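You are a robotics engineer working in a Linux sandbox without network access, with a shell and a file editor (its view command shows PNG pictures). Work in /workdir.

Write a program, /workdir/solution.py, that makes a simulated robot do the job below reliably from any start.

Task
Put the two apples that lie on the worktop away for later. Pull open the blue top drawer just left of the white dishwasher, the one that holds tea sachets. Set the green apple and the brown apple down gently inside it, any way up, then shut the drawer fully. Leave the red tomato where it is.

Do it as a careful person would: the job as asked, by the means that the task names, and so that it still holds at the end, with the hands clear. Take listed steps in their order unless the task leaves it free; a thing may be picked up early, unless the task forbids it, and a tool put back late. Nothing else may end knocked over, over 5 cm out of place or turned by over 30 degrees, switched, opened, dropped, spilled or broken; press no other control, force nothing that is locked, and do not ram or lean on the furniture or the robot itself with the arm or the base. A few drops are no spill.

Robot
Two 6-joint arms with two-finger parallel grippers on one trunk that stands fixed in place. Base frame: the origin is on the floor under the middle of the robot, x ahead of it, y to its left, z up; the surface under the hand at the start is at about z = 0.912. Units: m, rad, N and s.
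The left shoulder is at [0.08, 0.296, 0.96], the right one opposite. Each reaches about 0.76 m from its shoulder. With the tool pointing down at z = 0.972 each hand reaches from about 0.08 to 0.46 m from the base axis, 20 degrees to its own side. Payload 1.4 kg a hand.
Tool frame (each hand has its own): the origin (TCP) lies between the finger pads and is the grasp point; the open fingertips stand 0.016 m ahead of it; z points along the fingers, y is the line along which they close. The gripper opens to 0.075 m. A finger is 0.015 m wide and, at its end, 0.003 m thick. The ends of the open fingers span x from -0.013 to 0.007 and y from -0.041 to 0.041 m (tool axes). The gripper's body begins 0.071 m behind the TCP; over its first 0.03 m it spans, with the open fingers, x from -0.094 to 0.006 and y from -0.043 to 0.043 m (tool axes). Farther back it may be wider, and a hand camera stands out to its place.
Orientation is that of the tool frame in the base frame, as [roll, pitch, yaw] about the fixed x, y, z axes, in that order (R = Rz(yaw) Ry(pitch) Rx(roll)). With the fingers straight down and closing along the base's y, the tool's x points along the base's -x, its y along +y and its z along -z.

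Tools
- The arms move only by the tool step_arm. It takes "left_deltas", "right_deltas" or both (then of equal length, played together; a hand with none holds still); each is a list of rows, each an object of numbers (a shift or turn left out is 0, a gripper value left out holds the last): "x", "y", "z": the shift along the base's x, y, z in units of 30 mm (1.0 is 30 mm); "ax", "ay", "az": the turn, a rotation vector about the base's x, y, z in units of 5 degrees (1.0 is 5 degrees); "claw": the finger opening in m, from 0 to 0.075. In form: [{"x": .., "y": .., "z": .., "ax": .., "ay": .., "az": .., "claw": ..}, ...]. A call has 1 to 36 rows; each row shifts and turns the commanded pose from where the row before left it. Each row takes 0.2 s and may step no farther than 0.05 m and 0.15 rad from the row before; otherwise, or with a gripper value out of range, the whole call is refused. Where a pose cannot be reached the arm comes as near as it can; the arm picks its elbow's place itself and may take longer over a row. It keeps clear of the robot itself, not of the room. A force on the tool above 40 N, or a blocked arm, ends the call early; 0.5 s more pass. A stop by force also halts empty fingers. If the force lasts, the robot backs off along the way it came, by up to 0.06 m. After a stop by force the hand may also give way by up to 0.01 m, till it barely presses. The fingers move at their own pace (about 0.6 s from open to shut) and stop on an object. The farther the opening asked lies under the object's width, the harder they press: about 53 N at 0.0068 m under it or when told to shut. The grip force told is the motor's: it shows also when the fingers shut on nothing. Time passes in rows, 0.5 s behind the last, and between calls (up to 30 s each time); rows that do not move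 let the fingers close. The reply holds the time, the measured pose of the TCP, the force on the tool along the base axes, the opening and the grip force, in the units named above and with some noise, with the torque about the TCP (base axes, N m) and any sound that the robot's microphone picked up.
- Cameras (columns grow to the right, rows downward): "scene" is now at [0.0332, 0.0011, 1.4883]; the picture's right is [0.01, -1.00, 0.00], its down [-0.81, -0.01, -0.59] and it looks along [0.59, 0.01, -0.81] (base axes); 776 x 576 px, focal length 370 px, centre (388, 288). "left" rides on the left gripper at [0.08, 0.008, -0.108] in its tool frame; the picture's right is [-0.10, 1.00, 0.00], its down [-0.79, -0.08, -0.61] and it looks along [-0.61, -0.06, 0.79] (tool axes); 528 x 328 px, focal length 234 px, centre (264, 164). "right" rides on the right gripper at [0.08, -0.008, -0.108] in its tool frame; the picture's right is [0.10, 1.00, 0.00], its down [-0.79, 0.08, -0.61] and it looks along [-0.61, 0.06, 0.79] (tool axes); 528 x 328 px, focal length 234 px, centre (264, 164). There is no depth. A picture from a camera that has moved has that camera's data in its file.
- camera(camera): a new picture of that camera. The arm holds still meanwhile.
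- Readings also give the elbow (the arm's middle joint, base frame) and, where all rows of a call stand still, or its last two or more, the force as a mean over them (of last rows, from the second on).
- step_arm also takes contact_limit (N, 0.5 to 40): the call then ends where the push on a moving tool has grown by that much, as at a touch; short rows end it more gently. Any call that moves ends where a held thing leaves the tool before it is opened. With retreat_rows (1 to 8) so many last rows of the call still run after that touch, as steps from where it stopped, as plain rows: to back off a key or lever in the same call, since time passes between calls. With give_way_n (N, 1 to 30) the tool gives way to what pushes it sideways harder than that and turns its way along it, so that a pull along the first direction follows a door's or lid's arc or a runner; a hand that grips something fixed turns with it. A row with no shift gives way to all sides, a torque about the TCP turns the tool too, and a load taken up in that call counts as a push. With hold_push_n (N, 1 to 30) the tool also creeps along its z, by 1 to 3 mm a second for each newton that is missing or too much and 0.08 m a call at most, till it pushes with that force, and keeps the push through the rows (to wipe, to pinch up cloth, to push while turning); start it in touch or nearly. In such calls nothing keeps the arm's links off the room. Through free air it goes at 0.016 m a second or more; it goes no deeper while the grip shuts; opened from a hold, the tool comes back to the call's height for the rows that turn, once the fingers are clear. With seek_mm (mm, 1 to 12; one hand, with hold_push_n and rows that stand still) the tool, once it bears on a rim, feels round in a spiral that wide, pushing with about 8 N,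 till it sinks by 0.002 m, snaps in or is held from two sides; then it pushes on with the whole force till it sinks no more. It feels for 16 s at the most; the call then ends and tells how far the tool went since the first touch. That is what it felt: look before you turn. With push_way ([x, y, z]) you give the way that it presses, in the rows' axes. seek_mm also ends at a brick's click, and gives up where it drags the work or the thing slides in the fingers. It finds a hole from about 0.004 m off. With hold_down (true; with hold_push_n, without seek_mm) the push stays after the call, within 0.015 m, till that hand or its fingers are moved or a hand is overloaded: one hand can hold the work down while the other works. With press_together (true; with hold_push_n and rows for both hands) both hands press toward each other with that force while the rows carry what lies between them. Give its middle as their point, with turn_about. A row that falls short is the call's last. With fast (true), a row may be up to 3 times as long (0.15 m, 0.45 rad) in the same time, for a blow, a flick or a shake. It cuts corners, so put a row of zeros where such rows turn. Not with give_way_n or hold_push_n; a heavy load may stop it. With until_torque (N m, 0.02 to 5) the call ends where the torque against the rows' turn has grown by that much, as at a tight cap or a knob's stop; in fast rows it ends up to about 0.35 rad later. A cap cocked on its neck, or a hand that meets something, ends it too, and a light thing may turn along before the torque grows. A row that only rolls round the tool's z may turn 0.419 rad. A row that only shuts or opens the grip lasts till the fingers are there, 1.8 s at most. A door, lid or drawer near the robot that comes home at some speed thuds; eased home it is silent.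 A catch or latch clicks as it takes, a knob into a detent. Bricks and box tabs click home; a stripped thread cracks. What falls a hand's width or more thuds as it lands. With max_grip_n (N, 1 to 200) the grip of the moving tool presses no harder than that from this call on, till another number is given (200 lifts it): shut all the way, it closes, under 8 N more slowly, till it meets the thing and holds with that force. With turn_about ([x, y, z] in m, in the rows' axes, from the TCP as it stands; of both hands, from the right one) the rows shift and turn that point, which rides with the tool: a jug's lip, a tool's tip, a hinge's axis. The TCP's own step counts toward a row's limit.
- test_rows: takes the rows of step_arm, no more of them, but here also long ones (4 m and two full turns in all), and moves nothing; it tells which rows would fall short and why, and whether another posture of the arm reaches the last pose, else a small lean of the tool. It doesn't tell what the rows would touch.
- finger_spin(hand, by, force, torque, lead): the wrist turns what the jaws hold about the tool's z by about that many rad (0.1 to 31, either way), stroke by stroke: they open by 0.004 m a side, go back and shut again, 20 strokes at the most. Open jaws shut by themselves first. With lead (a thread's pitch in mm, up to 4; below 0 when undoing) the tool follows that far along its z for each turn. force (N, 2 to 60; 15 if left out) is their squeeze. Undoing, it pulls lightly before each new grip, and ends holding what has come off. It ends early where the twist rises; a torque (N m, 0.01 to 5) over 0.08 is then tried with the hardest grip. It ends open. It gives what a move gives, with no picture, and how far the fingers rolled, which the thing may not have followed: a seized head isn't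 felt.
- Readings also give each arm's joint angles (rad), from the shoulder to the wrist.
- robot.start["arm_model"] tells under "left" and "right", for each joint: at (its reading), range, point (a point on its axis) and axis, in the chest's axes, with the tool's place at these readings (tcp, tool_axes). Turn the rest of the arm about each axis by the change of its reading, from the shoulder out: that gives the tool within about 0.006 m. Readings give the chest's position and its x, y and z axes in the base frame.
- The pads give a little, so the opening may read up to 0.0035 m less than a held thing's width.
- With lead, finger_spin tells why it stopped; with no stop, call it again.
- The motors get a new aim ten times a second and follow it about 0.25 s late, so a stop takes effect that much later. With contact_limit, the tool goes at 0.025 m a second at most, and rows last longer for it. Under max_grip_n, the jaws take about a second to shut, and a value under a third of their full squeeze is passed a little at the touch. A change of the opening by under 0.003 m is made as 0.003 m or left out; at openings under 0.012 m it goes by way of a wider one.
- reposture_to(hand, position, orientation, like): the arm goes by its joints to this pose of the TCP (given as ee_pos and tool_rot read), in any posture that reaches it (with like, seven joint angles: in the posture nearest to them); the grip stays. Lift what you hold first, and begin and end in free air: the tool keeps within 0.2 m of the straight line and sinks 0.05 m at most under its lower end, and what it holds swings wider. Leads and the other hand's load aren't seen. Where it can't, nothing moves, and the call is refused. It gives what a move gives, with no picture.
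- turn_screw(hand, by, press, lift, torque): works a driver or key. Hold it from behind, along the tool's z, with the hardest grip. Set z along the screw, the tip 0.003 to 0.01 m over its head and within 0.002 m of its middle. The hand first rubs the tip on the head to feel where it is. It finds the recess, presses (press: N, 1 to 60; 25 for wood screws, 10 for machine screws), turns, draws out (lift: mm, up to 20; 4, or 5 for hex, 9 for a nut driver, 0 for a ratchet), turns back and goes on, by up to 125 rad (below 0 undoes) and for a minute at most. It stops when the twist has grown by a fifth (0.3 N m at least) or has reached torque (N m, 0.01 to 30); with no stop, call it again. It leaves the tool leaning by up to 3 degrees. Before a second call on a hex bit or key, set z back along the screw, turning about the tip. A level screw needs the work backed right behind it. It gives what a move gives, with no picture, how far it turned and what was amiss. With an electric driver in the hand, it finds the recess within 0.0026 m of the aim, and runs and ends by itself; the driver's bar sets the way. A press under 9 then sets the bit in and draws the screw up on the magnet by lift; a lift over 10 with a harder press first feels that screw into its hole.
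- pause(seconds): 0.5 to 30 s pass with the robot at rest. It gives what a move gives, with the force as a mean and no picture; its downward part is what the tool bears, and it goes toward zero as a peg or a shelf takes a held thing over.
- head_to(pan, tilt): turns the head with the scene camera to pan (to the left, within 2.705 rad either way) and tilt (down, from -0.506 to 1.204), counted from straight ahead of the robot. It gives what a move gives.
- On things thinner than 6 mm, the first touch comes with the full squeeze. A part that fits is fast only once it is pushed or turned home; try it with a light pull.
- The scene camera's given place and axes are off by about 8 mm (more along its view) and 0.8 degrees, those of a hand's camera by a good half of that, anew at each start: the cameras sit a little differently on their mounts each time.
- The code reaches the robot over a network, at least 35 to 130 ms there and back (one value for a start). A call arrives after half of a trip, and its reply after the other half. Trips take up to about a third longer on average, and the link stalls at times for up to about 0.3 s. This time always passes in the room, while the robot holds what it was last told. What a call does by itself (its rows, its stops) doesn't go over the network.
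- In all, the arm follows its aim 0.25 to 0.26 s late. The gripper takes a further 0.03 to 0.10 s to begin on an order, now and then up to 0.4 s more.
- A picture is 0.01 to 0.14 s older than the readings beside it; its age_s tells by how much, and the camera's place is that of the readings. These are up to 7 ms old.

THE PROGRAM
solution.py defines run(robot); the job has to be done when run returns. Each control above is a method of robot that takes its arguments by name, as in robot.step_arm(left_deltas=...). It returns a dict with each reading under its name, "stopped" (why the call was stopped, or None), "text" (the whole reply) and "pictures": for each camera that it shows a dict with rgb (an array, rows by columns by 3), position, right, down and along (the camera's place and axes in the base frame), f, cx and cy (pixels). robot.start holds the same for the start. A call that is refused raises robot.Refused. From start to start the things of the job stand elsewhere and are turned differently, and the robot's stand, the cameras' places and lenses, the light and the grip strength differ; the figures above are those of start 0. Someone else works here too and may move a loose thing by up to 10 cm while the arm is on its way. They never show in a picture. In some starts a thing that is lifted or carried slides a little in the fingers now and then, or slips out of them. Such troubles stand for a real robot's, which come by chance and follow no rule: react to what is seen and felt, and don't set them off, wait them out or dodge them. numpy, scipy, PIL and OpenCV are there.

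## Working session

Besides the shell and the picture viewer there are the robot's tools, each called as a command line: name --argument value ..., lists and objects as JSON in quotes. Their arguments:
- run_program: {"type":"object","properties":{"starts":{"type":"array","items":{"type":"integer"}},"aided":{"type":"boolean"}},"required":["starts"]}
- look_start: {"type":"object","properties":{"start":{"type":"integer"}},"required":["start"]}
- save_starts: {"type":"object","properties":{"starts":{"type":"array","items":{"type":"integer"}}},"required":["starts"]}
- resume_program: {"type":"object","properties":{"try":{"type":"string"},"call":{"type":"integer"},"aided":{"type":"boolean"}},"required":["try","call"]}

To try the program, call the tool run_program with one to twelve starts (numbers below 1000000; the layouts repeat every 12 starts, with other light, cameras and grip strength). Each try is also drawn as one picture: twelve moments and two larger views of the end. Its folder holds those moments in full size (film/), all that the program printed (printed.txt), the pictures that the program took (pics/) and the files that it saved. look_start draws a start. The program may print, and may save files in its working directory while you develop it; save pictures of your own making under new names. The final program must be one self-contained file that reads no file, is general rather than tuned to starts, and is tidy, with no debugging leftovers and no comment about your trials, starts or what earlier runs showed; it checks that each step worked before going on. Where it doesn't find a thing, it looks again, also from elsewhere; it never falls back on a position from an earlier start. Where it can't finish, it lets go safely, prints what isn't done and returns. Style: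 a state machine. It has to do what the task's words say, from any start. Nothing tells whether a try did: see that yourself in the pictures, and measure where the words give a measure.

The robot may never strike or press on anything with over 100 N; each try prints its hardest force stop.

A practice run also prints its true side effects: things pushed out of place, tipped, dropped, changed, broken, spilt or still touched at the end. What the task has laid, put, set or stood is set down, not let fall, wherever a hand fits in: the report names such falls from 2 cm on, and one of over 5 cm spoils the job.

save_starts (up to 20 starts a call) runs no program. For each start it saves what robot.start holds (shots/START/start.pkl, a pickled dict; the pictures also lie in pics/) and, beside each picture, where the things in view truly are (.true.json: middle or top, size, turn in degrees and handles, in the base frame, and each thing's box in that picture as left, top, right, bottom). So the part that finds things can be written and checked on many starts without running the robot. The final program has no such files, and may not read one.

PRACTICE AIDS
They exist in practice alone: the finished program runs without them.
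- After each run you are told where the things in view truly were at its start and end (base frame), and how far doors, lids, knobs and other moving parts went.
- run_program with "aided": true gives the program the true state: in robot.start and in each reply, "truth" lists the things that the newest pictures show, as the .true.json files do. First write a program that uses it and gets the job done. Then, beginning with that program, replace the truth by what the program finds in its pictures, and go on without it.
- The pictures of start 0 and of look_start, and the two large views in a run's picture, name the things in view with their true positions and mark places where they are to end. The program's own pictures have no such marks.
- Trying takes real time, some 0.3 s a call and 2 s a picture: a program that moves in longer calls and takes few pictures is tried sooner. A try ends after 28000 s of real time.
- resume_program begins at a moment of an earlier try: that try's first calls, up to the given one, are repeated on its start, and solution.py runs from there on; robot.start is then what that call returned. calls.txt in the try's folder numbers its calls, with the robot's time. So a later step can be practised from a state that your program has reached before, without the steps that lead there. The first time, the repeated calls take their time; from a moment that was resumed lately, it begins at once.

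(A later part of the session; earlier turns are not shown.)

```bash
cd /workdir; cat src/e_job.py
```

```text
# -------------------------------------------------------------------------------------------- moving

class Trouble(Exception):
    """A step did not work."""


class Rig:
    """The robot's arms and cameras. Moves start from the measured pose, so the joints' sag is carried along."""

    def __init__(self, robot):
        self.robot, self.readings = robot, robot.start
        self.mounting = {camera: np.zeros(6) for camera in HANDS + ("scene",)}
        self.mounting_fit = {}

    def pose(self, hand):
        return (np.array(self.readings[hand + "_ee_pos"]),
                Rotation.from_euler("xyz", self.readings[hand + "_tool_rot"]).as_matrix())

    def joints(self, hand):
        return joints_for(hand, *self.pose(hand))[0]

    def width(self, hand):
        return self.readings[hand + "_width"]

    def force(self, hand):
        return np.array(self.readings[hand + "_contact_force"])

    def spheres(self, hand):
        return body(hand, self.joints(hand), self.width(hand))

    def step(self, hand, tcps, axes, **options):
        """Plays the steps between these poses as rows. Returns why the arm stopped early, or None."""
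        rows = []
        for k in range(len(tcps) - 1):
            values = np.concatenate([(tcps[k + 1] - tcps[k]) / 0.03, np.degrees(turn_between(*axes[k:k + 2])) / 5])
            rows.append(dict(zip(("x", "y", "z", "ax", "ay", "az"), values.tolist())))
        for k in range(0, len(rows), 36):
            self.readings = self.robot.step_arm(**{hand + "_deltas": rows[k:k + 36]}, **options)
            if self.readings["stopped"]:
                return self.readings["stopped"]
        return None

    def straight(self, hand, tcp, axes=None, pace=0.015, **options):
        """Moves in a straight line, `pace` a row."""
        start, start_axes = self.pose(hand)
        twist = np.zeros(3) if axes is None else turn_between(start_axes, axes)
        count = int(max(norm(tcp - start) / pace, norm(twist) / 0.08)) + 1
        parts = np.linspace(0, 1, count + 1)[:, None]
        return self.step(hand, start + parts * (tcp - start), turn(parts * twist) @ start_axes, **options)

    def shift(self, hand, by, **options):
        return self.straight(hand, self.pose(hand)[0] + by, **options)

    def reach(self, hand, tcp, axes, within=0.004, **options):
        """Moves in a straight line through free air, and then makes up for the joints' friction."""
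        for _ in range(4):
            stopped = self.straight(hand, tcp, axes, **options)
            if stopped:
                raise Trouble(f"the {hand} arm was stopped: {stopped}")
            off = norm(self.pose(hand)[0] - tcp)
            if off < within:
                break
            if off > 0.045:
                raise Trouble(f"the {hand} arm fell short")

    def follow(self, hand, path, pace):
        """Follows a path in the joints, `pace` a row."""
        tcps, axes, _ = links(hand, path)
        turns = Rotation.from_matrix(axes[1:] @ np.swapaxes(axes[:-1], 1, 2)).magnitude()
        rows = np.maximum(norm(np.diff(tcps, axis=0), axis=-1) / pace, turns / 0.11)
        clock = np.concatenate([[0], np.cumsum(rows + 1e-6)])
        ticks = np.linspace(0, clock[-1], int(clock[-1]) + 2)
        tcps, axes, _ = links(hand, np.stack([np.interp(ticks, clock, joint) for joint in path.T], -1))
        stopped = self.step(hand, tcps, axes)
        if stopped:
            raise Trouble(f"the {hand} arm was stopped: {stopped}")

    def claw(self, hand, width, **options):
        self.readings = self.robot.step_arm(**{hand + "_deltas": [{"claw": width}]}, **options)

    def head_to(self, pan, tilt):
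        self.readings = self.robot.head_to(pan=float(pan), tilt=float(tilt))

    def picture(self, camera):
        """A new picture, with the camera's mounting error allowed for. A hand's camera is first tried on its fingers."""
        picture = Picture(self.robot.camera(camera=camera)["pictures"][camera])
        if camera == "scene":
            picture.screen = tuple(np.concatenate(part) for part in zip(*map(self.spheres, HANDS)))
        else:
            error, fit = hand_mounting(picture, *self.pose(camera), self.width(camera))
            fingers = camera, self.width(camera) > 0.05
            if fit > self.mounting_fit.get(fingers, 0.6):
                self.mounting[camera], self.mounting_fit[fingers] = error, fit
        picture.remount(self.mounting[camera])
        return picture


# ------------------------------------------------------------------------------------------- the job

HEAD = np.array([0.03, 0.0, 1.49])
SURVEY_VIEWS = (((0.6, 1.05), (0.0, 0.7), (-0.6, 1.05)), ((-0.3, 0.85), (0.3, 0.85), (0.0, 1.15)))
APPLE_GRIP, HANDLE_GRIP = 30, 200  # N; the second is as hard as the fingers can
LEAST_APPLE_WIDTH, LEAST_BAR_WIDTH, MOST_BAR_WIDTH = 0.045, 0.003, 0.017
ROOMY, TIGHT = 0.007, -0.004  # merits: good enough, and the least that is tried
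SHUT = 0.002
TRIES = {"open": 5, "green apple": 9, "brown apple": 9, "shut": 5}
MOST_SETBACKS = 30


class Job:
    """The state machine: each state is a method that takes one step and returns the next state.

    survey -> look -> decide, and from there one of
        take_handle -> pull_drawer -> look
        choose_hand -> pick -> carry -> set_down -> look
        take_handle -> push_drawer -> look
        clear_away -> report
    A step that does not work leads to recover, and from there back to look or carry."""

    def __init__(self, robot):
        self.rig = Rig(robot)
        self.kitchen = self.pull = self.gaze = None
        self.tries = dict.fromkeys(TRIES, 0)
        self.task = None
        # The drawer: how far it is open, and where the hand on its handle aims and reads to be.
        self.opening, self.aim, self.handle_offset = 0.0, 0.0, np.zeros(3)
        self.on_handle = False
        self.shut_view = self.open_view = None
        # The fruit: middles on the worktop, and those in the drawer as they lie with it shut.
        self.fruit, self.stowed = {}, {}
        # The hand at work, and what it does with an apple.
        self.hand = self.source = self.goal = self.pick_axes = self.put_axes = None
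        self.holding = self.into_drawer = False
        self.carry_setbacks = 0

    def run(self):
        state, setbacks = self.survey, 0
        while state is not None:
            try:
                state = state()
            except (Trouble, self.rig.robot.Refused, ValueError, cv2.error) as trouble:
                print(f"{state.__name__}: {trouble}")
                setbacks += 1
                if state in (self.survey, self.clear_away):
                    state = self.report
                else:
                    state = self.recover if setbacks < MOST_SETBACKS else self.clear_away

    # ---- what the states share

    def space(self, hand, without=None, other_arm=True):
        middles = {**self.fruit, **{name: middle - self.opening * self.kitchen.inward
                                    for name, middle in self.stowed.items()}}
        balls = [np.append(middle, APPLE_RADIUS) for name, middle in middles.items() if name != without]
        if other_arm:
            spheres = np.column_stack(self.rig.spheres(other(hand)))
            balls += [*spheres[:len(ARM_RADII)], *(spheres[len(ARM_RADII)::2] + [0, 0, 0, 0.015])]
        return Space(hand, self.kitchen, self.opening, balls)

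    def travel(self, space, goal):
        path = route(space, self.rig.joints(space.hand), goal, self.rig.width(space.hand))
        if path is None:
            raise Trouble(f"there is no clear way for the {space.hand} arm")
        self.rig.follow(space.hand, path, 0.035)

    def park(self, hand):
        """Takes an arm out of the head camera's view of the worktop and the drawer."""
        if self.on_handle and hand == self.pull.hand:
            return
        space = self.space(hand)
        space.boxes["fruit"] = (WORKTOP_EDGE, 0.6, -0.8, 0.0, 0.9, WORKTOP + 0.07)
        worktop = grid(np.arange(0.05, 0.4, 0.08), np.arange(-0.75, -0.1, 0.08), [WORKTOP])
        drawer = grid(np.linspace(-self.opening, FRONT, 5), np.linspace(-FRONT_HALF, FRONT_HALF, 9), [HANDLE[2]])
        joints = self.rig.joints(hand)
        goal = rest_joints(space, joints, HEAD, self.kitchen.to_base(np.hstack([worktop, drawer]).T))
        if norm(goal - joints) > 0.1:
            self.travel(space, goal)

    def take_in(self, picture):
        """Notes where the head camera sees the drawer and the fruit."""
        gap = drawer_gap(picture, self.shut_view, self.kitchen)
        opening = drawer_opening(picture, self.kitchen) if gap is None else gap
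        if opening is not None:
            self.handle_offset = self.handle_offset + (opening - self.opening) * self.kitchen.inward * self.on_handle
            self.opening = opening
        self.fruit.update(fruit_on_worktop(picture, self.kitchen))
        if self.open_view is not None:
            for name, middle in apples_in_drawer(picture, self.opening, *self.open_view, self.kitchen).items():
                self.stowed[name] = middle + self.opening * self.kitchen.inward
        elif self.opening > self.pull.length - 0.03:
            self.open_view = picture, self.opening
        self.stowed = {name: middle for name, middle in self.stowed.items() if name not in self.fruit}

    def unseen(self):
        return [name for name in APPLES if name not in self.fruit and name not in self.stowed]

    def slide(self, aim, pace):
        """Moves the aim of the hand on the handle along the runners. Returns how far the drawer went."""
        hand, before = self.pull.hand, self.opening
        aims = np.linspace(self.aim, aim, int(abs(aim - self.aim) / pace - 1e-6) + 2)
        stopped = self.rig.step(hand, *map(np.array, zip(*map(self.pull.pose, aims))))
        self.aim = aim
        self.opening += (self.pull.pose(before)[0] + self.handle_offset - self.rig.pose(hand)[0]) @ self.kitchen.inward
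        if stopped or self.rig.width(hand) < LEAST_BAR_WIDTH:
            raise Trouble(stopped or "the handle slipped from the fingers")
        return abs(self.opening - before)

    def let_go_of_handle(self):
        hand = self.pull.hand
        tcp, axes = self.rig.pose(hand)
        self.on_handle = False
        self.rig.claw(hand, BAR_OPEN)
        self.handle_offset = tcp - self.pull.pose(self.opening)[0]
        unhooking = 0.15 * self.pull.side * axes[:, 1]
        self.rig.reach(hand, tcp + HANDLE_BACK_OFF * (unhooking - axes[:, 2]), axes, within=0.008, pace=0.008)

    def note_other_fruit(self):
        seen = fruit_on_worktop(self.rig.picture("scene"), self.kitchen)
        self.fruit.update({name: middle for name, middle in seen.items() if name != self.task})

    def check_neighbours(self, axes, planned):
        """Makes sure that no other fruit has come into the way of the planned grip."""
        self.note_other_fruit()
        merit = pick_merits(self.space(self.hand, self.task), self.fruit[self.task], axes[None])[1][0]
        if merit < min(planned - 0.005, ROOMY):
            raise Trouble(f"something now lies too near the {self.task}")

    def check_grip(self):
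        if self.rig.width(self.hand) < LEAST_APPLE_WIDTH:
            raise Trouble(f"the {self.task} is not in the fingers")

    def lower_and_release(self, most):
        """Lowers the held apple in short steps till the hand sinks no more, then eases off and opens."""
        hand = self.hand
        heights, forces = [self.rig.pose(hand)[0][2]], [self.rig.force(hand)[2]]
        while True:
            stopped = self.rig.shift(hand, -0.005 * UP)
            self.check_grip()
            heights.append(self.rig.pose(hand)[0][2])
            forces.append(self.rig.force(hand)[2])
            stalled = len(heights) > 3 and heights[-4] - heights[-1] < 0.004
            borne = len(heights) > 2 and heights[-3] - heights[-1] < 0.004 and forces[-1] - min(forces) > 12
            if stopped or stalled or borne:
                break
            if heights[0] - heights[-1] > most:
                raise Trouble(f"nothing bears the {self.task}")
        self.rig.shift(hand, 0.008 * UP)
        self.rig.claw(hand, OPEN)
        self.holding = False

    # ---- the states

    def survey(self):
        """Finds the kitchen, and plans the pull."""
        pictures = []
        for views in SURVEY_VIEWS:
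            for view in views:
                self.rig.head_to(*view)
                pictures.append(self.rig.picture("scene"))
            kitchen, error, share = find_kitchen(pictures)
            if share > 0.6:
                break
        else:
            raise Trouble("the kitchen was not recognised")
        self.pull = max((Pull(Space(hand, kitchen, None, [])) for hand in HANDS), key=lambda pull: pull.length)
        if self.pull.length < 0.14:
            raise Trouble("neither arm can pull the drawer far enough")
        self.kitchen, self.rig.mounting["scene"] = kitchen, error
        way = kitchen.to_base([0.05, -0.3, WORKTOP]) - HEAD
        self.gaze = np.array([np.arctan2(way[1], way[0]), np.arctan2(-way[2], np.hypot(*way[:2]))])
        self.rig.head_to(*self.gaze)
        return self.look

    def look(self):
        """Clears the view and looks; for an apple that does not show, again with the head turned."""
        for hand in HANDS:
            self.park(hand)
        picture = self.rig.picture("scene")
        self.shut_view = self.shut_view or picture
        self.fruit = {}
        self.take_in(picture)
        if self.unseen():
            for aside in ((-0.45, 0.1), (0.45, 0.1), (0.0, -0.2)):
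                if self.unseen():
                    self.rig.head_to(*(self.gaze + aside))
                    self.take_in(self.rig.picture("scene"))
            self.rig.head_to(*self.gaze)
        return self.decide

    def decide(self):
        """Takes up the first step of the job that is not done and has tries left."""
        waiting = [name for name in APPLES if name in self.fruit and self.tries[name] < TRIES[name]]
        may_pull = self.tries["open"] < TRIES["open"]
        if waiting and self.opening < self.pull.length - 0.03 and may_pull:
            self.task, state = "open", self.pull_drawer if self.on_handle else self.take_handle
        elif waiting and self.opening > 0.14:
            self.task, state = waiting[0], self.choose_hand
        elif self.opening > SHUT and self.tries["shut"] < TRIES["shut"]:
            self.task, state = "shut", self.push_drawer if self.on_handle else self.take_handle
        else:
            return self.clear_away
        self.tries[self.task] += 1
        return state

    def take_handle(self):
        hand = self.hand = self.pull.hand
        tcp, axes = self.pull.pose(self.opening)
        closing, ahead = axes[:, 1], axes[:, 2]
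        stand_offs = (HANDLE_STAND_OFF, 0.035) if self.opening < 0.01 else (HANDLE_BACK_OFF,)
        self.rig.claw(hand, BAR_OPEN)
        self.travel(self.space(hand), joints_for(hand, tcp + self.handle_offset - stand_offs[0] * ahead, axes)[0])
        for stand_off in stand_offs:
            self.rig.reach(hand, tcp + self.handle_offset - stand_off * ahead, axes)
            shift = handle_shift(self.rig.picture(hand), self.kitchen, (tcp, axes), self.opening, self.handle_offset)
            if shift is not None:
                self.handle_offset = self.handle_offset + shift * closing
        self.rig.reach(hand, tcp + self.handle_offset - 0.028 * ahead, axes, within=0.002)
        self.rig.shift(hand, 0.03 * ahead, pace=0.005)
        self.rig.claw(hand, 0.0, max_grip_n=HANDLE_GRIP)
        if not LEAST_BAR_WIDTH < self.rig.width(hand) < MOST_BAR_WIDTH:
            raise Trouble("the fingers missed the handle")
        self.on_handle, self.aim = True, self.opening
        self.handle_offset = self.rig.pose(hand)[0] - tcp
        return self.pull_drawer if self.task == "open" else self.push_drawer

    def pull_drawer(self):
        self.hand = self.pull.hand
        while self.opening < self.pull.length - 0.006:
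            if self.aim > self.opening + 0.06:
                raise Trouble("the drawer does not come")
            self.slide(self.aim + min(0.05, self.pull.length - self.opening), 0.01)
        self.slide((self.aim + self.opening) / 2, 0.01)
        return self.look

    def choose_hand(self):
        """Chooses the hand for the apple. Where no hand serves both ends, one sets it down within the other's reach."""
        spaces = {hand: self.space(hand, self.task, other_arm=False) for hand in HANDS}
        last = not any(name in self.fruit for name in APPLES if name != self.task)
        picks = {hand: pick_merits(spaces[hand], self.fruit[self.task])[1].max() for hand in HANDS}
        spots = {hand: drawer_spot(spaces[hand], self.opening, last) for hand in HANDS}
        busy = self.pull.hand if self.on_handle else None
        options = [(min(picks[hand], spots[hand][1], 0.015) - 0.004 * (hand == busy), hand, spots[hand][0], True)
                   for hand in HANDS]
        if max(option[0] for option in options) < ROOMY:
            for giver, taker in (HANDS, HANDS[::-1]):
                if picks[taker] < ROOMY and min(picks[giver], spots[taker][1]) > TIGHT:
                    spot, merit = relay_spot(spaces[giver], spaces[taker])
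                    options.append((min(merit, spots[taker][1], 0.015) - 0.008, giver, spot, False))
        merit, self.hand, self.goal, self.into_drawer = max(options, key=lambda option: option[0])
        if merit < TIGHT:
            raise Trouble(f"no hand has room to take the {self.task} to the drawer")
        if self.hand == busy:
            self.let_go_of_handle()
            self.park(self.hand)
        return self.pick

    def pick(self):
        """Closes in on the apple in stages, with a look by the hand's camera at each, and lifts it."""
        hand, middle = self.hand, self.fruit[self.task]
        space = self.space(hand, self.task)
        grips, merits = pick_merits(space, middle)
        puts, later = put_merits(space, self.goal)
        later = (np.minimum(later, 0.025) - (0.015 if self.into_drawer else 0.3) * tilt_between(grips, puts)).max(1)
        best = (np.minimum(merits, 0.03) + later - 0.01 * grips[:, 2, 2]).argmax()
        axes = grips[best]
        ahead, offset = axes[:, 2], axes @ HELD
        self.rig.claw(hand, OPEN)
        self.travel(self.space(hand), joints_for(hand, middle - offset - PICK_STAND_OFF * ahead, axes)[0])
        for stand_off, leeway in ((PICK_STAND_OFF, 0.035), (0.045, 0.02), (0.022, 0.012)):
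            self.rig.reach(hand, middle - offset - stand_off * ahead, axes, within=0.001 + 0.05 * stand_off)
            seen = apple_near(self.rig.picture(hand), self.kitchen, self.task, middle, leeway)
            if seen is None or norm(seen - middle) > leeway:
                raise Trouble(f"the {self.task} is not where it was")
            middle = seen
            if stand_off == PICK_STAND_OFF:
                self.check_neighbours(axes, merits[best])
        self.rig.reach(hand, middle - offset, axes, pace=0.008)
        self.rig.claw(hand, 0.0, max_grip_n=APPLE_GRIP)
        self.check_grip()
        self.holding, self.carry_setbacks, self.source = True, 0, self.fruit.pop(self.task)
        tcp, self.pick_axes = self.rig.pose(hand)
        self.rig.reach(hand, tcp + 0.035 * lifting_way(axes), axes, within=0.008, pace=0.01)
        self.check_grip()
        return self.carry

    def carry(self):
        """Carries the apple low over the worktop, and leaves that only beside the drawer."""
        hand, start = self.hand, self.rig.joints(self.hand)
        self.note_other_fruit()
        space = self.space(hand)
        puts, merits = put_merits(space, self.goal)
        merits -= (0.008 if self.into_drawer else 0.3) * tilt_between(self.pick_axes[None], puts)[0]
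        if not np.isfinite(merits.max()):
            raise Trouble("the place is out of reach")
        axes = self.put_axes = puts[merits.argmax()]
        hover = self.goal - axes @ HELD + hover_length(self.goal) * lifting_way(axes)
        stops = [start, joints_for(hand, hover, axes)[0]]
        if self.into_drawer and self.kitchen.from_base(self.rig.pose(hand)[0])[1] < -INSIDE_HALF:
            corner = self.kitchen.to_base([0.04, -0.1, WORKTOP + APPLE_MIDDLE + 0.03])
            grips = apple_grips(hand, corner)
            merits = space.merit(corner - grips @ HELD, grips, [0], OPEN, held=HELD_BALL, resting=True)
            joints = joints_for(hand, corner - grips @ HELD, grips)[0]
            detour = norm(joints - stops[0], axis=-1) + norm(joints - stops[1], axis=-1)
            if merits.max() > ROOMY:
                stops.insert(1, joints[(np.minimum(merits, 0.025) - 0.02 * detour).argmax()])
        legs = [route(space, first, second, OPEN, HELD_BALL) for first, second in zip(stops, stops[1:])]
        if any(leg is None for leg in legs):
            raise Trouble(f"there is no clear way for the {self.task}")
        self.rig.follow(hand, np.vstack(legs), 0.02)
        self.rig.reach(hand, hover, axes, within=0.008)
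        self.check_grip()
        return self.set_down

    def set_down(self):
        hand, axes = self.hand, self.put_axes
        tcp, way = self.goal - axes @ HELD, lifting_way(axes)
        self.rig.reach(hand, tcp + 0.025 * way, axes, within=0.006, pace=0.012)
        self.rig.shift(hand, -0.012 * way, pace=0.006)
        self.lower_and_release(0.05)
        left_at = self.rig.pose(hand)[0]
        if self.into_drawer:
            self.stowed[self.task] = self.goal + self.opening * self.kitchen.inward
        else:
            self.fruit[self.task] = self.goal
        self.rig.shift(hand, 0.015 * UP, pace=0.008)
        self.rig.reach(hand, left_at + 0.06 * way, axes, within=0.01, pace=0.01)
        self.rig.reach(hand, tcp + max(hover_length(self.goal), 0.07) * way, axes, within=0.02)
        return self.look

    def push_drawer(self):
        """Eases the drawer home, presses it there, and lets go."""
        hand = self.hand = self.pull.hand
        while self.opening > 0.03:
            if self.aim < self.opening - 0.06:
                raise Trouble("the drawer does not go in")
            self.slide(self.aim - min(0.06, self.opening - 0.025), 0.012)
        sliding = -self.rig.force(hand) @ self.kitchen.inward
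        press = min(max(sliding + 8, 12 + 8 * self.tries["shut"]), 33)
        while self.aim > -0.07:
            went = self.slide(self.aim - max(0.004, min(self.opening - 0.008, 0.012)), 0.004)
            if went < 0.0015 and -self.rig.force(hand) @ self.kitchen.inward > press:
                break
        self.slide(max(self.aim, self.opening - 0.012), 0.01)
        self.let_go_of_handle()
        return self.look

    def recover(self):
        """Brings the hand at work back into the clear. An apple that it cannot deliver goes back to where it was."""
        hand = self.hand
        if hand is None:
            return self.look
        tcp, axes = self.rig.pose(hand)
        self.holding = self.holding and self.rig.width(hand) > LEAST_APPLE_WIDTH
        if self.holding:
            self.carry_setbacks += 1
            if self.carry_setbacks > 5:
                return self.clear_away
            if self.carry_setbacks > 2:
                self.goal, self.into_drawer = self.source, False
            self.rig.straight(hand, tcp + hover_length(tcp) * lifting_way(axes))
            return self.carry
        if self.on_handle and hand == self.pull.hand:
            self.let_go_of_handle()
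            return self.look
        by_handle = hand == self.pull.hand and norm(tcp - self.pull.pose(self.opening)[0]) < 0.06
        self.rig.claw(hand, BAR_OPEN if by_handle and self.rig.width(hand) < LEAST_APPLE_WIDTH else OPEN)
        ways = np.array([-axes[:, 2], lifting_way(axes), unit(UP - axes[:, 2]), 0 * UP])
        merits = self.space(hand).merit(tcp + 0.05 * ways, np.array([axes] * len(ways)), [0], self.rig.width(hand))
        self.rig.straight(hand, tcp + 0.05 * ways[merits.argmax()], pace=0.01)
        return self.look

    def clear_away(self):
        """Lets go of whatever is still held, an apple only where the worktop or the drawer is under it."""
        if self.holding:
            d, l, _ = self.kitchen.from_base(self.rig.pose(self.hand)[0])
            in_drawer = INSIDE_FRONT - self.opening + 0.03 < d < -0.02 and abs(l) < INSIDE_HALF - 0.03
            if not (in_drawer or d > WORKTOP_EDGE + 0.03):
                raise Trouble(f"the {self.task} is kept in the hand, as it would fall from here")
            self.lower_and_release(0.25)
            self.rig.shift(self.hand, 0.07 * UP)
        if self.on_handle:
            self.let_go_of_handle()
        for hand in HANDS:
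            self.park(hand)
        return self.report

    def report(self):
        undone = [f"the {name} is not in the drawer" for name in APPLES if name not in self.stowed]
        undone += ["the drawer is not shut"] * bool(self.opening > SHUT)
        print("not done: " + "; ".join(undone) if undone else "done: both apples are in the shut drawer")


def run(robot):
    Job(robot).run()
```

```bash
cd /workdir; cat src/b_vision.py src/c_things.py
```

```text
# ------------------------------------------------------------------------------------------ pictures

class Picture:
    """A camera picture with the place and axes (columns: right, down, along) it was taken from."""

    def __init__(self, shot):
        self.rgb = cv2.GaussianBlur(np.asarray(shot["rgb"], np.float32), (0, 0), 0.8)
        self.position = np.array(shot["position"], float)
        self.axes = Rotation.from_matrix(np.array([shot["right"], shot["down"], shot["along"]]).T).as_matrix()
        self.focal, self.centre = shot["f"], np.array([shot["cx"], shot["cy"]]) - 0.5
        self.size = np.array(self.rgb.shape[1::-1])
        self.screen = (np.zeros((0, 3)), np.zeros(0))

    def pose(self, error=None):
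        """The camera's place and axes, with a mounting error (shift and turn in its own axes) allowed for."""
        if error is None:
            return self.position, self.axes
        return self.position + self.axes @ error[:3], self.axes @ turn(error[3:6])

    def remount(self, error):
        self.position, self.axes = self.pose(error)

    def project(self, points, error=None):
        position, axes = self.pose(error)
        local = (points - position) @ axes
        return self.centre + self.focal * local[..., :2] / np.maximum(local[..., 2:], 1e-3)

    def ray(self, pixels):
        flat = (pixels - self.centre) / self.focal
        return unit(np.concatenate([flat, np.ones(flat.shape[:-1] + (1,))], -1) @ self.axes.T)

    def inside(self, pixels, border=2):
        return ((pixels >= border) & (pixels < self.size - 1 - border)).all(-1)

    def shows(self, points):
        """Which points lie in the picture and are not hidden by the robot's arms."""
        middles, radii = self.screen
        return self.inside(self.project(points)) & ~screened(self.position, points, middles, radii + 0.008)

    def warmth(self):
        """About -0.5 on blue paint, 0.1 on grey and white, 0.5 on wood."""
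        red, blue = self.rgb[..., 0], self.rgb[..., 2]
        return (red - blue) / (red + blue + 12)

    def brightness(self):
        return np.log(self.rgb.mean(-1) + 8)

    def colours(self):
        return np.log(self.rgb + 8)


def screened(eye, points, middles, radii):
    """Which points the spheres hide from the eye."""
    ways, far = unit(points - eye), norm(points - eye, axis=-1, keepdims=True)
    along = ways @ (middles - eye).T
    across = ((middles - eye) ** 2).sum(-1) - along ** 2
    return ((across < radii ** 2) & (along > 0) & (along < far)).any(-1)


def sample(image, pixels):
    if image.ndim == 3:
        return np.stack([sample(image[..., k], pixels) for k in range(image.shape[2])], -1)
    return map_coordinates(image, [pixels[..., 1], pixels[..., 0]], order=1, mode="nearest")


def line(first, last, count):
    return np.linspace(np.array(first, float), np.array(last, float), count)


def rise_across(image, pixels, normals):
    """How much an image rises along the normals; of a colour image, how much it changes either way."""
    along = normals[..., ::-1] * [1, -1]
    rise = sum(sample(image, pixels + 1.5 * normals + k * along) - sample(image, pixels - 1.5 * normals + k * along)
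               for k in (-2, 0, 2)) / 3
    return norm(rise, axis=-1) if image.ndim == 3 else rise


def steepest(image, pixels, normals, reach):
    """Where the image rises most along each normal, within `reach` pixels, and by how much."""
    steps = np.arange(-reach, reach + 0.01, 0.25)
    rise = rise_across(image, pixels[:, None] + steps[:, None] * normals[:, None], normals[:, None])
    best = rise.argmax(1)
    inner = (best > 0) & (best < len(steps) - 1)
    return pixels + steps[best, None] * normals, rise.max(1) * inner


def curve_normals(pixels):
    return unit(np.gradient(pixels, axis=-2) + 1e-9)[..., ::-1] * [1, -1]


def tolerant(misfit):
    """Misfits reshaped so that a least-squares fit pays little heed to the large ones."""
    return np.sign(misfit) * np.sqrt(np.log1p(misfit ** 2))


# ------------------------------------------------------------------------------- finding the kitchen

# Patches of even colour (from, to, kind), for the rough search.
PATCHES = (
    ((0.024, -0.75, WORKTOP), (0.024, 0.3, WORKTOP), "wood"),
    ((0.016, -0.75, 0.895), (0.016, 0.3, 0.895), "wood"),
    ((0.07, -0.75, WORKTOP), (0.07, 0.2, WORKTOP), "pale"),
    ((0.53, -0.75, WORKTOP), (0.2, 0.0, WORKTOP), "pale"),
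    ((0.02, -0.22, 0.82), (0.02, -0.22, 0.3), "pale"),
    ((0.02, -0.74, 0.82), (0.02, -0.74, 0.3), "pale"),
    ((0.02, -0.22, 0.82), (0.02, -0.74, 0.82), "pale"),
    ((FRONT, -0.11, 0.8), (FRONT, -0.11, 0.3), "blue"),
    ((FRONT, -0.11, 0.8), (FRONT, 0.35, 0.8), "blue"),
    ((FRONT, -0.86, 0.65), (FRONT, -0.86, 0.3), "blue"),
    ((-0.4, 0.045, 0.6), (-0.4, 0.045, 1.3), "blue"),
    ((0.6, -0.43, 0.95), (0.6, -0.25, 0.95), "wood"),
)

# Straight edges: from, to, a way across the edge, and what rises that way. The kitchen's, then the robot's.
KITCHEN_EDGES = (
    ((0.032, -0.74, WORKTOP), (0.032, -0.2, WORKTOP), (-1, 0, 0), "warmth"),
    ((0.032, -0.2, WORKTOP), (0.032, 0.3, WORKTOP), (-1, 0, 0), "warmth"),
    ((0.018, -0.72, 0.874), (0.018, -0.24, 0.874), (0, 0, 1), "warmth"),
    ((0.0256, -0.1774, 0.2), (0.0256, -0.1774, 0.72), (0, 1, 0), "warmth"),
    ((0.038, -0.14, 0.35), (0.038, -0.14, 0.82), (0, -1, 0), "warmth"),
    ((0.595, -0.44, WORKTOP), (0.595, -0.28, WORKTOP), (1, 0, 0), "warmth"),
    ((0.601, -0.76, WORKTOP), (0.601, -0.48, WORKTOP), (-1, 0, 0), "brightness"),
    ((0.6, -0.465, 0.925), (0.6, -0.465, 1.0), (0, 1, 0), "warmth"),
    ((-0.362, 0.041, 0.7), (-0.362, 0.041, 1.4), (1, 0, 0), "warmth"),
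    ((0.2844, -0.4, 1.2575), (0.2844, 0.3, 1.2575), (0, 0, -1), "warmth"),
)
ROBOT_EDGES = (
    ((0.162, -0.38, 0.8626), (0.162, 0.38, 0.8626), (1, 0, 0), "brightness"),
    ((-0.076, -0.4, 0.87), (-0.076, -0.12, 0.87), (-1, 0, 0), "warmth"),
    ((-0.076, 0.12, 0.87), (-0.076, 0.4, 0.87), (-1, 0, 0), "brightness"),
    ((-0.06, 0.423, 0.872), (0.14, 0.423, 0.872), (0, 1, 0), "brightness"),
)
MOUNTING_SPREAD = np.array([0.004, 0.004, 0.008, 0.009, 0.009, 0.009])


def rough_kitchen(pictures):
    """Tries every heading and place of the kitchen and keeps the one whose colours fit best."""
    headings = degrees(-180, 179, 2.5)
    best = None
    maps = []
    for picture in pictures:
        warmth = cv2.blur(picture.warmth(), (5, 5))
        bright = picture.brightness() - np.median(picture.brightness())
        wood, blue = np.clip((warmth - 0.22) / 0.15, 0, 1), np.clip((-0.12 - warmth) / 0.15, 0, 1)
        pale = (1 - wood) * (1 - blue) * np.clip((bright + 0.3) / 0.3, 0, 1)
        maps.append({"wood": wood - 0.3, "blue": blue - 0.3, "pale": pale - 0.3})
    for stage in range(2):
        if best is None:
            tries = np.stack(grid(headings[abs(headings) < 2], np.arange(0.25, 0.75, 0.025),
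                                  np.arange(-0.7, 0.9, 0.05)), -1)
        else:
            tries = best + np.stack(grid(degrees(-4, 4, 1), np.arange(-0.04, 0.041, 0.008),
                                         np.arange(-0.08, 0.081, 0.01)), -1)
        cos, sin = np.cos(tries[:, :1]), np.sin(tries[:, :1])
        score = np.zeros(len(tries))
        for first, last, kind in PATCHES:
            d, l, z = line(first, last, 7).T
            d, l = d + tries[:, 1:2], l + tries[:, 2:3]
            points = np.stack([cos * d - sin * l, sin * d + cos * l, z + 0 * d], -1)
            for picture, kinds in zip(pictures, maps):
                pixels = picture.project(points)
                seen = picture.inside(pixels)
                column, row = (pixels * seen[..., None]).astype(int).transpose(2, 0, 1)
                score += (kinds[kind][row, column] * seen).sum(1)
        best = tries[score.argmax()]
    return Kitchen(*(turn(best[0] * UP)[:2, :2] @ best[1:]), best[0])


def edge_points(kitchen):
    """For each known edge: points on it in the base frame, the way across it, and what rises that way."""
    for first, last, across, rising in KITCHEN_EDGES:
        yield kitchen.to_base(line(first, last, 14)), kitchen.axes @ across, rising
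    for first, last, across, rising in ROBOT_EDGES:
        yield line(first, last, 14), np.array(across, float), rising


def edge_normals(picture, points, across, error=None):
    """Pixels of points along a straight edge, and the unit normals that point to the side of `across`."""
    pixels = picture.project(points, error)
    normals = curve_normals(pixels)
    side = ((picture.project(points + 0.001 * across, error) - pixels) * normals).sum(-1, keepdims=True)
    return pixels, normals * np.sign(side)


def find_kitchen(pictures):
    """Fits the kitchen's place and the head camera's mounting error to the edges in the pictures.

    Returns the kitchen, the error and the share of the visible edge points that agree with the fit."""
    rough = rough_kitchen(pictures)
    guess = np.array([0, 0, 0, 0, 0, 0, rough.origin[0], rough.origin[1], rough.heading])
    images = [{"warmth": p.warmth(), "brightness": 0.5 * p.brightness()} for p in pictures]
    for reach in (14, 8, 4, 3):
        matches, visible = [], 0
        for index, (points, across, rising) in enumerate(edge_points(Kitchen(*guess[6:]))):
            for picture, image in zip(pictures, images):
                pixels, normals = edge_normals(picture, points, across, guess)
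                found, rise = steepest(image[rising], pixels, normals, reach)
                shown = picture.shows(points) & picture.inside(pixels, 5)
                good = shown & (rise > 0.08)
                visible += shown.sum() * (index < len(KITCHEN_EDGES))
                matches.append((index, picture, good, found[good], normals[good]))

        def misfit(values):
            edges = [points for points, _, _ in edge_points(Kitchen(*values[6:]))]
            return [((picture.project(edges[index][good], values) - found) * normals).sum(-1)
                    for index, picture, good, found, normals in matches]

        def cost(values):
            off = np.concatenate(misfit(values)) / (reach / 5)
            return np.concatenate([tolerant(off), 2 * values[:6] / MOUNTING_SPREAD])

        guess = least_squares(cost, guess, x_scale=0.01, max_nfev=25).x
    agreeing = sum((abs(off) < 1.5).sum() for off, match in zip(misfit(guess), matches) if match[0] < len(KITCHEN_EDGES))
    return Kitchen(*guess[6:]), guess[:6], agreeing / max(visible, 150)


# ------------------------------------------------------------------- a hand camera's mounting error

# The two outline curves of a finger as its hand's camera sees them (tool frame, y counted from the pad).
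FINGER_OUTLINE = (
    ((-0.0092, 0.0, 0.012), (-0.0156, 0.0, 0.005), (-0.0249, 0.0, -0.008), (-0.0325, 0.0, -0.02)),
    ((0.006, 0.0023, 0.012), (0.006, 0.0042, 0.002), (0.006, 0.0068, -0.012), (0.006, 0.0125, -0.026)),
)


def finger_curves(width):
    """The four outline curves of a hand's fingers in its tool frame."""
    curves = np.array([np.vstack([line(a, b, 6)[:-1] for a, b in zip(corners, corners[1:])])
                       for corners in FINGER_OUTLINE]) + [0, width / 2, 0]
    return np.vstack([curves, curves * [1, -1, 1]])


def hand_mounting(picture, tcp, axes, width):
    """Fits a hand camera's mounting error to the outline of the fingers; also gives the share that fits."""
    curves = tcp + finger_curves(width) @ axes.T
    image = picture.colours()
    across = np.arange(-0.009, 0.0091, 0.001)
    shifts = np.stack(grid(across, across, np.arange(-0.012, 0.0121, 0.003)), -1)
    pixels = picture.project(curves - (shifts @ picture.axes.T)[:, None, None])
    rise = rise_across(image, pixels, curve_normals(pixels))
    error = np.concatenate([shifts[np.tanh(rise / 0.3).mean((1, 2)).argmax()], np.zeros(3)])
    for reach in (3, 2):
        pixels = picture.project(curves, error)
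        normals = curve_normals(pixels).reshape(-1, 2)
        found, rise = steepest(image, pixels.reshape(-1, 2), normals, reach)
        good = rise > 0.1

        def misfit(values):
            return ((picture.project(curves.reshape(-1, 3), values) - found) * normals).sum(-1)[good]

        error = least_squares(lambda v: np.concatenate([tolerant(misfit(v) * 4 / reach), 2.5 * v / MOUNTING_SPREAD]),
                              error, x_scale=0.01, max_nfev=25).x
    return error, (abs(misfit(error)) < 0.8).sum() / len(good)


# ------------------------------------------------------------------------------------- finding fruit

APPLES = ("green apple", "brown apple")
TOMATO = "tomato"
# For each fruit: the range of its log(red / green) against the worktop's, its radius and its middle's height.
FRUIT = {
    "green apple": (-0.45, 0.03, APPLE_RADIUS, APPLE_MIDDLE),
    "brown apple": (0.08, 0.6, APPLE_RADIUS, APPLE_MIDDLE),
    TOMATO: (0.7, 4.0, 0.025, 0.021),
}
BARE_WORKTOP = (0.036, 0.59, -0.79, 0.25)


def balanced(picture, kitchen):
    """The picture's colours divided by the colour of the bare worktop."""
    d, l = grid(np.arange(0.06, 0.5, 0.015), np.arange(-0.75, -0.05, 0.015))
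    points = kitchen.to_base(np.stack([d, l, WORKTOP + 0 * d], -1))
    points = points[picture.shows(points)]
    if len(points) < 30:
        return (picture.rgb + 6) / (picture.rgb.mean() + 6)
    seen = sample(picture.rgb, picture.project(points)) + 6
    hue = np.median(seen / seen.mean(-1, keepdims=True), 0)
    return (picture.rgb + 6) / (hue * np.median(seen.mean(-1)))


def fruit_likeness(colours, name):
    """1 where a pixel has the fruit's colour, 0 where it has not."""
    red, green, blue = np.moveaxis(np.log(colours), -1, 0)
    low, high = FRUIT[name][:2]
    hue = np.clip(np.minimum(red - green - low, high - red + green) / 0.08 + 0.5, 0, 1)
    return hue * np.clip(((red + green) / 2 - blue - 0.2) / 0.2, 0, 1)


def rim_points(picture, middles, radius, count):
    """Points round the outlines that balls with these middles have in the picture."""
    ways = middles - picture.position
    far = norm(ways, axis=-1, keepdims=True)
    first = unit(np.cross(picture.axes[:, 1], ways))
    second = np.cross(unit(ways), first)
    angles = np.arange(count)[:, None] * 2 * np.pi / count
    rim = np.cos(angles) * first[..., None, :] + np.sin(angles) * second[..., None, :]
    return middles[..., None, :] + rim * (radius / np.sqrt(1 - (radius / far) ** 2))[..., None]


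def mean_on_circle(picture, image, middles, radius, count):
    pixels = picture.project(rim_points(picture, middles, radius, count))
    return (sample(image, pixels) * picture.inside(pixels, 0)).mean(-1)


def disc_mean(picture, image, middles, radius):
    return (mean_on_circle(picture, image, middles, 0.4 * radius, 6)
            + 2 * mean_on_circle(picture, image, middles, 0.8 * radius, 12)) / 3


def outline_strength(picture, image, middles):
    """How much of an apple's outline (up to 1) shows as an edge round each of the middles."""
    pixels = picture.project(rim_points(picture, middles, APPLE_RADIUS, 24))
    rise = rise_across(image, pixels, unit(pixels.mean(-2, keepdims=True) - pixels))
    return np.tanh(rise / 0.25).mean(-1)


def best_disc(picture, likeness, middles, radius):
    """Which of the middles best has the colour inside its outline and not round it, and how well (up to 1)."""
    score = disc_mean(picture, likeness, middles, radius) - mean_on_circle(picture, likeness, middles, 1.2 * radius, 16)
    return middles[score.argmax()], score.max()


def fit_outline(picture, colours, start, height_spread):
    """Fits an apple to the outline near `start`; also gives the share of the outline that fits.

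    An apple is a ball but for its flat top, which is left out."""
    red, green, blue = np.moveaxis(np.log(colours + 0.05), -1, 0)
    image = np.stack([red - green, (red + green) / 2 - blue, 0.4 * green], -1)
    middle = start
    for part in (0.2, 0.1, 0.06):
        rim = rim_points(picture, middle, APPLE_RADIUS, 72)
        pixels = picture.project(rim[rim[:, 2] < middle[2] + 0.023])
        inward = picture.project(middle) - pixels
        size = norm(inward, axis=-1).mean()
        found, rise = steepest(image, pixels, unit(inward), max(part * size, 2))
        rays = picture.ray(found[(rise > 0.06) & picture.inside(found)])

        def misfit(place):
            return norm(np.cross(place - picture.position, rays), axis=-1) - APPLE_RADIUS

        middle = least_squares(lambda v: np.append(tolerant(misfit(v) / (0.012 * part)), (v - start) / [
            0.03, 0.03, height_spread]), middle, x_scale=0.01, max_nfev=25).x
    return middle, (abs(misfit(middle)) < max(0.0012, APPLE_RADIUS / size)).sum() / len(pixels)


def fruit_on_worktop(picture, kitchen):
    """The middles (base frame) of the fruit that the head camera sees on the worktop."""
    colours = balanced(picture, kitchen)
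    rays = picture.ray(np.stack(np.meshgrid(*map(np.arange, picture.size)), -1))
    far = (WORKTOP - picture.position[2]) / np.minimum(rays[..., 2:], -1e-3)
    ground = kitchen.from_base(picture.position + far * rays)
    bare = box_distance(ground, BARE_WORKTOP + (0.0, 2.0)) < 0
    d, l = grid(np.arange(0.02, 0.52, 0.006), np.arange(-0.8, 0.1, 0.006))
    found = {}
    for name, (_, _, radius, height) in FRUIT.items():
        middles = np.stack([d, l, WORKTOP + height + 0 * d], -1)
        free = np.min([box_distance(middles, FURNITURE[part]) for part in ("microwave", "toaster")], 0) > 0.025
        middle, score = best_disc(picture, fruit_likeness(colours, name) * bare, kitchen.to_base(middles[free]), radius)
        if score > 0.5:
            found[name] = middle if name == TOMATO else fit_outline(picture, colours, middle, 0.0003)[0]
    return found


def apples_in_drawer(picture, opening, first_picture, first_opening, kitchen):
    """The middles of the apples that have come into the drawer since the first picture of it."""
    d, l = grid(np.arange(INSIDE_FRONT - opening + 0.026, 0.03, 0.003), np.arange(-0.081, 0.082, 0.003))
    if not len(d):
        return {}
    middles = kitchen.to_base(np.stack([d, l, INSIDE_FLOOR + APPLE_MIDDLE + 0 * d], -1))
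    corners = kitchen.to_base(np.stack(grid([0.05, 0.3], [-0.1, 0.1], [INSIDE_FLOOR]), -1))
    warp = cv2.getPerspectiveTransform(np.float32(first_picture.project(corners - first_opening * kitchen.inward)),
                                       np.float32(picture.project(corners - opening * kitchen.inward)))
    image = picture.colours()
    change = image - cv2.warpPerspective(first_picture.colours(), warp, image.shape[1::-1])
    change = np.clip((norm(change - np.median(change, (0, 1)), axis=-1) - 0.15) / 0.25, 0, 1)
    colours, outline = balanced(picture, kitchen), outline_strength(picture, image, middles)
    found = {}
    apples_in_drawer.score = []
    for name in APPLES:
        likeness = change * fruit_likeness(colours, name)
        score = outline * (disc_mean(picture, likeness, middles, APPLE_RADIUS)
                           - 0.7 * mean_on_circle(picture, likeness, middles, 1.25 * APPLE_RADIUS, 16))
        apples_in_drawer.score.append(round(float(score.max()), 2))
        if score.max() > 0.55:
            found[name] = middles[score.argmax()]
    return found


def apple_near(picture, kitchen, name, expected, reach):
    """The middle of the apple that a hand's camera sees within `reach` of where it is expected, or None."""
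    colours = balanced(picture, kitchen)
    across = np.linspace(-reach, reach, 41)
    middles = expected + np.stack(grid(across, across, np.array([-0.2, 0.0, 0.2]) * reach), -1)
    middles = middles[picture.inside(picture.project(middles)) & (norm(middles - picture.position, axis=-1) > 0.08)]
    if not len(middles):
        return None
    rough, score = best_disc(picture, fruit_likeness(colours, name), middles, APPLE_RADIUS)
    if score < 0.35:
        return None
    middle, share = max((fit_outline(picture, colours, picture.position + (rough - picture.position) * scale, 0.012)
                         for scale in (0.93, 1.0, 1.07)), key=lambda fit: fit[1])
    apple_near.score = (score, share)
    return middle if share > 0.4 else None


# -------------------------------------------------------------------------------- finding the drawer

def bar_points(opening):
    """The middle line of the handle's bowed bar, in the kitchen's axes."""
    l = np.linspace(-0.046, 0.046, 25)
    return HANDLE + np.stack([0.0045 * (1 - np.cos(l / 0.053 * np.pi)) - opening, l, 0 * l], -1)


def handle_shift(picture, kitchen, grip, opening, expected):
    """How far along the way the fingers close a hand's camera sees the bar from where it is expected, or None.

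    `grip` is the pose of the hand on the handle. The bar is warmer in colour than the paint to either side."""
    point, (_, closing, ahead) = grip[0], grip[1].T
    image = cv2.GaussianBlur(picture.warmth(), (0, 0), 1.5)
    shift, along, roll = grid(np.arange(-0.025, 0.0251, 0.001), np.arange(-0.016, 0.0161, 0.008), degrees(-10, 10, 2))
    bars = kitchen.to_base(bar_points(opening)) - point + along[:, None, None] * kitchen.leftward
    bars = bars @ turn(roll[:, None] * ahead) + point + expected + shift[:, None, None] * closing
    pixels = picture.project(bars)
    aside = curve_normals(pixels) * 0.008 * picture.focal / norm(bars - picture.position, axis=-1, keepdims=True)
    sides = np.maximum(sample(image, pixels + aside), sample(image, pixels - aside))
    score = (np.tanh((sample(image, pixels) - sides) / 0.3) * picture.inside(pixels)).mean(-1)
    best = score.argmax()
    handle_shift.score = (score[best], along[best], np.degrees(roll[best]))
    return shift[best] if score[best] > 0.3 else None


def drawer_opening(picture, kitchen):
    """How far the drawer stands open in a picture of the head camera, or None if it is not seen."""
    image = picture.warmth()
    openings = np.arange(-0.01, 0.35, 0.001)
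    pulled = -openings[:, None, None] * kitchen.inward
    back = FRONT + 0.015
    score = 0
    for first, last, across, least in (
            ((FRONT, -0.13, FRONT_BOTTOM), (FRONT, 0.13, FRONT_BOTTOM), -UP, -1),
            ((back, -FRONT_HALF, 0.735), (back, -FRONT_HALF, 0.82), kitchen.inward, -1),
            ((back, -0.11, FRONT_TOP), (back, 0.11, FRONT_TOP), kitchen.inward, 0.02)):
        points = kitchen.to_base(line(first, last, 16)) + pulled
        rise = rise_across(image, *edge_normals(picture, points, across))
        score = score + (np.tanh(rise / 0.4) * picture.shows(points)).mean(1) * (openings > least)
    drawer_opening.score = score.max()
    return openings[score.argmax()] if score.max() > 0.5 else None


def drawer_gap(picture, shut_picture, kitchen):
    """How far the handle stands out from its place in the picture of the shut drawer; None if not within 0.03."""
    l, z = grid(np.arange(-0.06, 0.061, 0.002), np.arange(-0.014, 0.0141, 0.002))
    patch = kitchen.to_base(HANDLE + np.stack([0.004 + 0 * l, l, z], -1))
    patch = patch[picture.shows(patch) & shut_picture.shows(patch)]
    if len(patch) < len(l) / 3:
        return None

    def pattern(source, points):
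        image = source.colours()
        values = sample(image - cv2.GaussianBlur(image, (0, 0), 4), source.project(points))
        return unit((values - values.mean(-2, keepdims=True)).reshape(values.shape[:-2] + (-1,)))

    gaps = np.arange(-0.005, 0.03, 0.0005)
    likeness = pattern(picture, patch - gaps[:, None, None] * kitchen.inward) @ pattern(shut_picture, patch)
    drawer_gap.score = likeness.max()
    return gaps[likeness.argmax()] if likeness.max() > 0.62 else None
```

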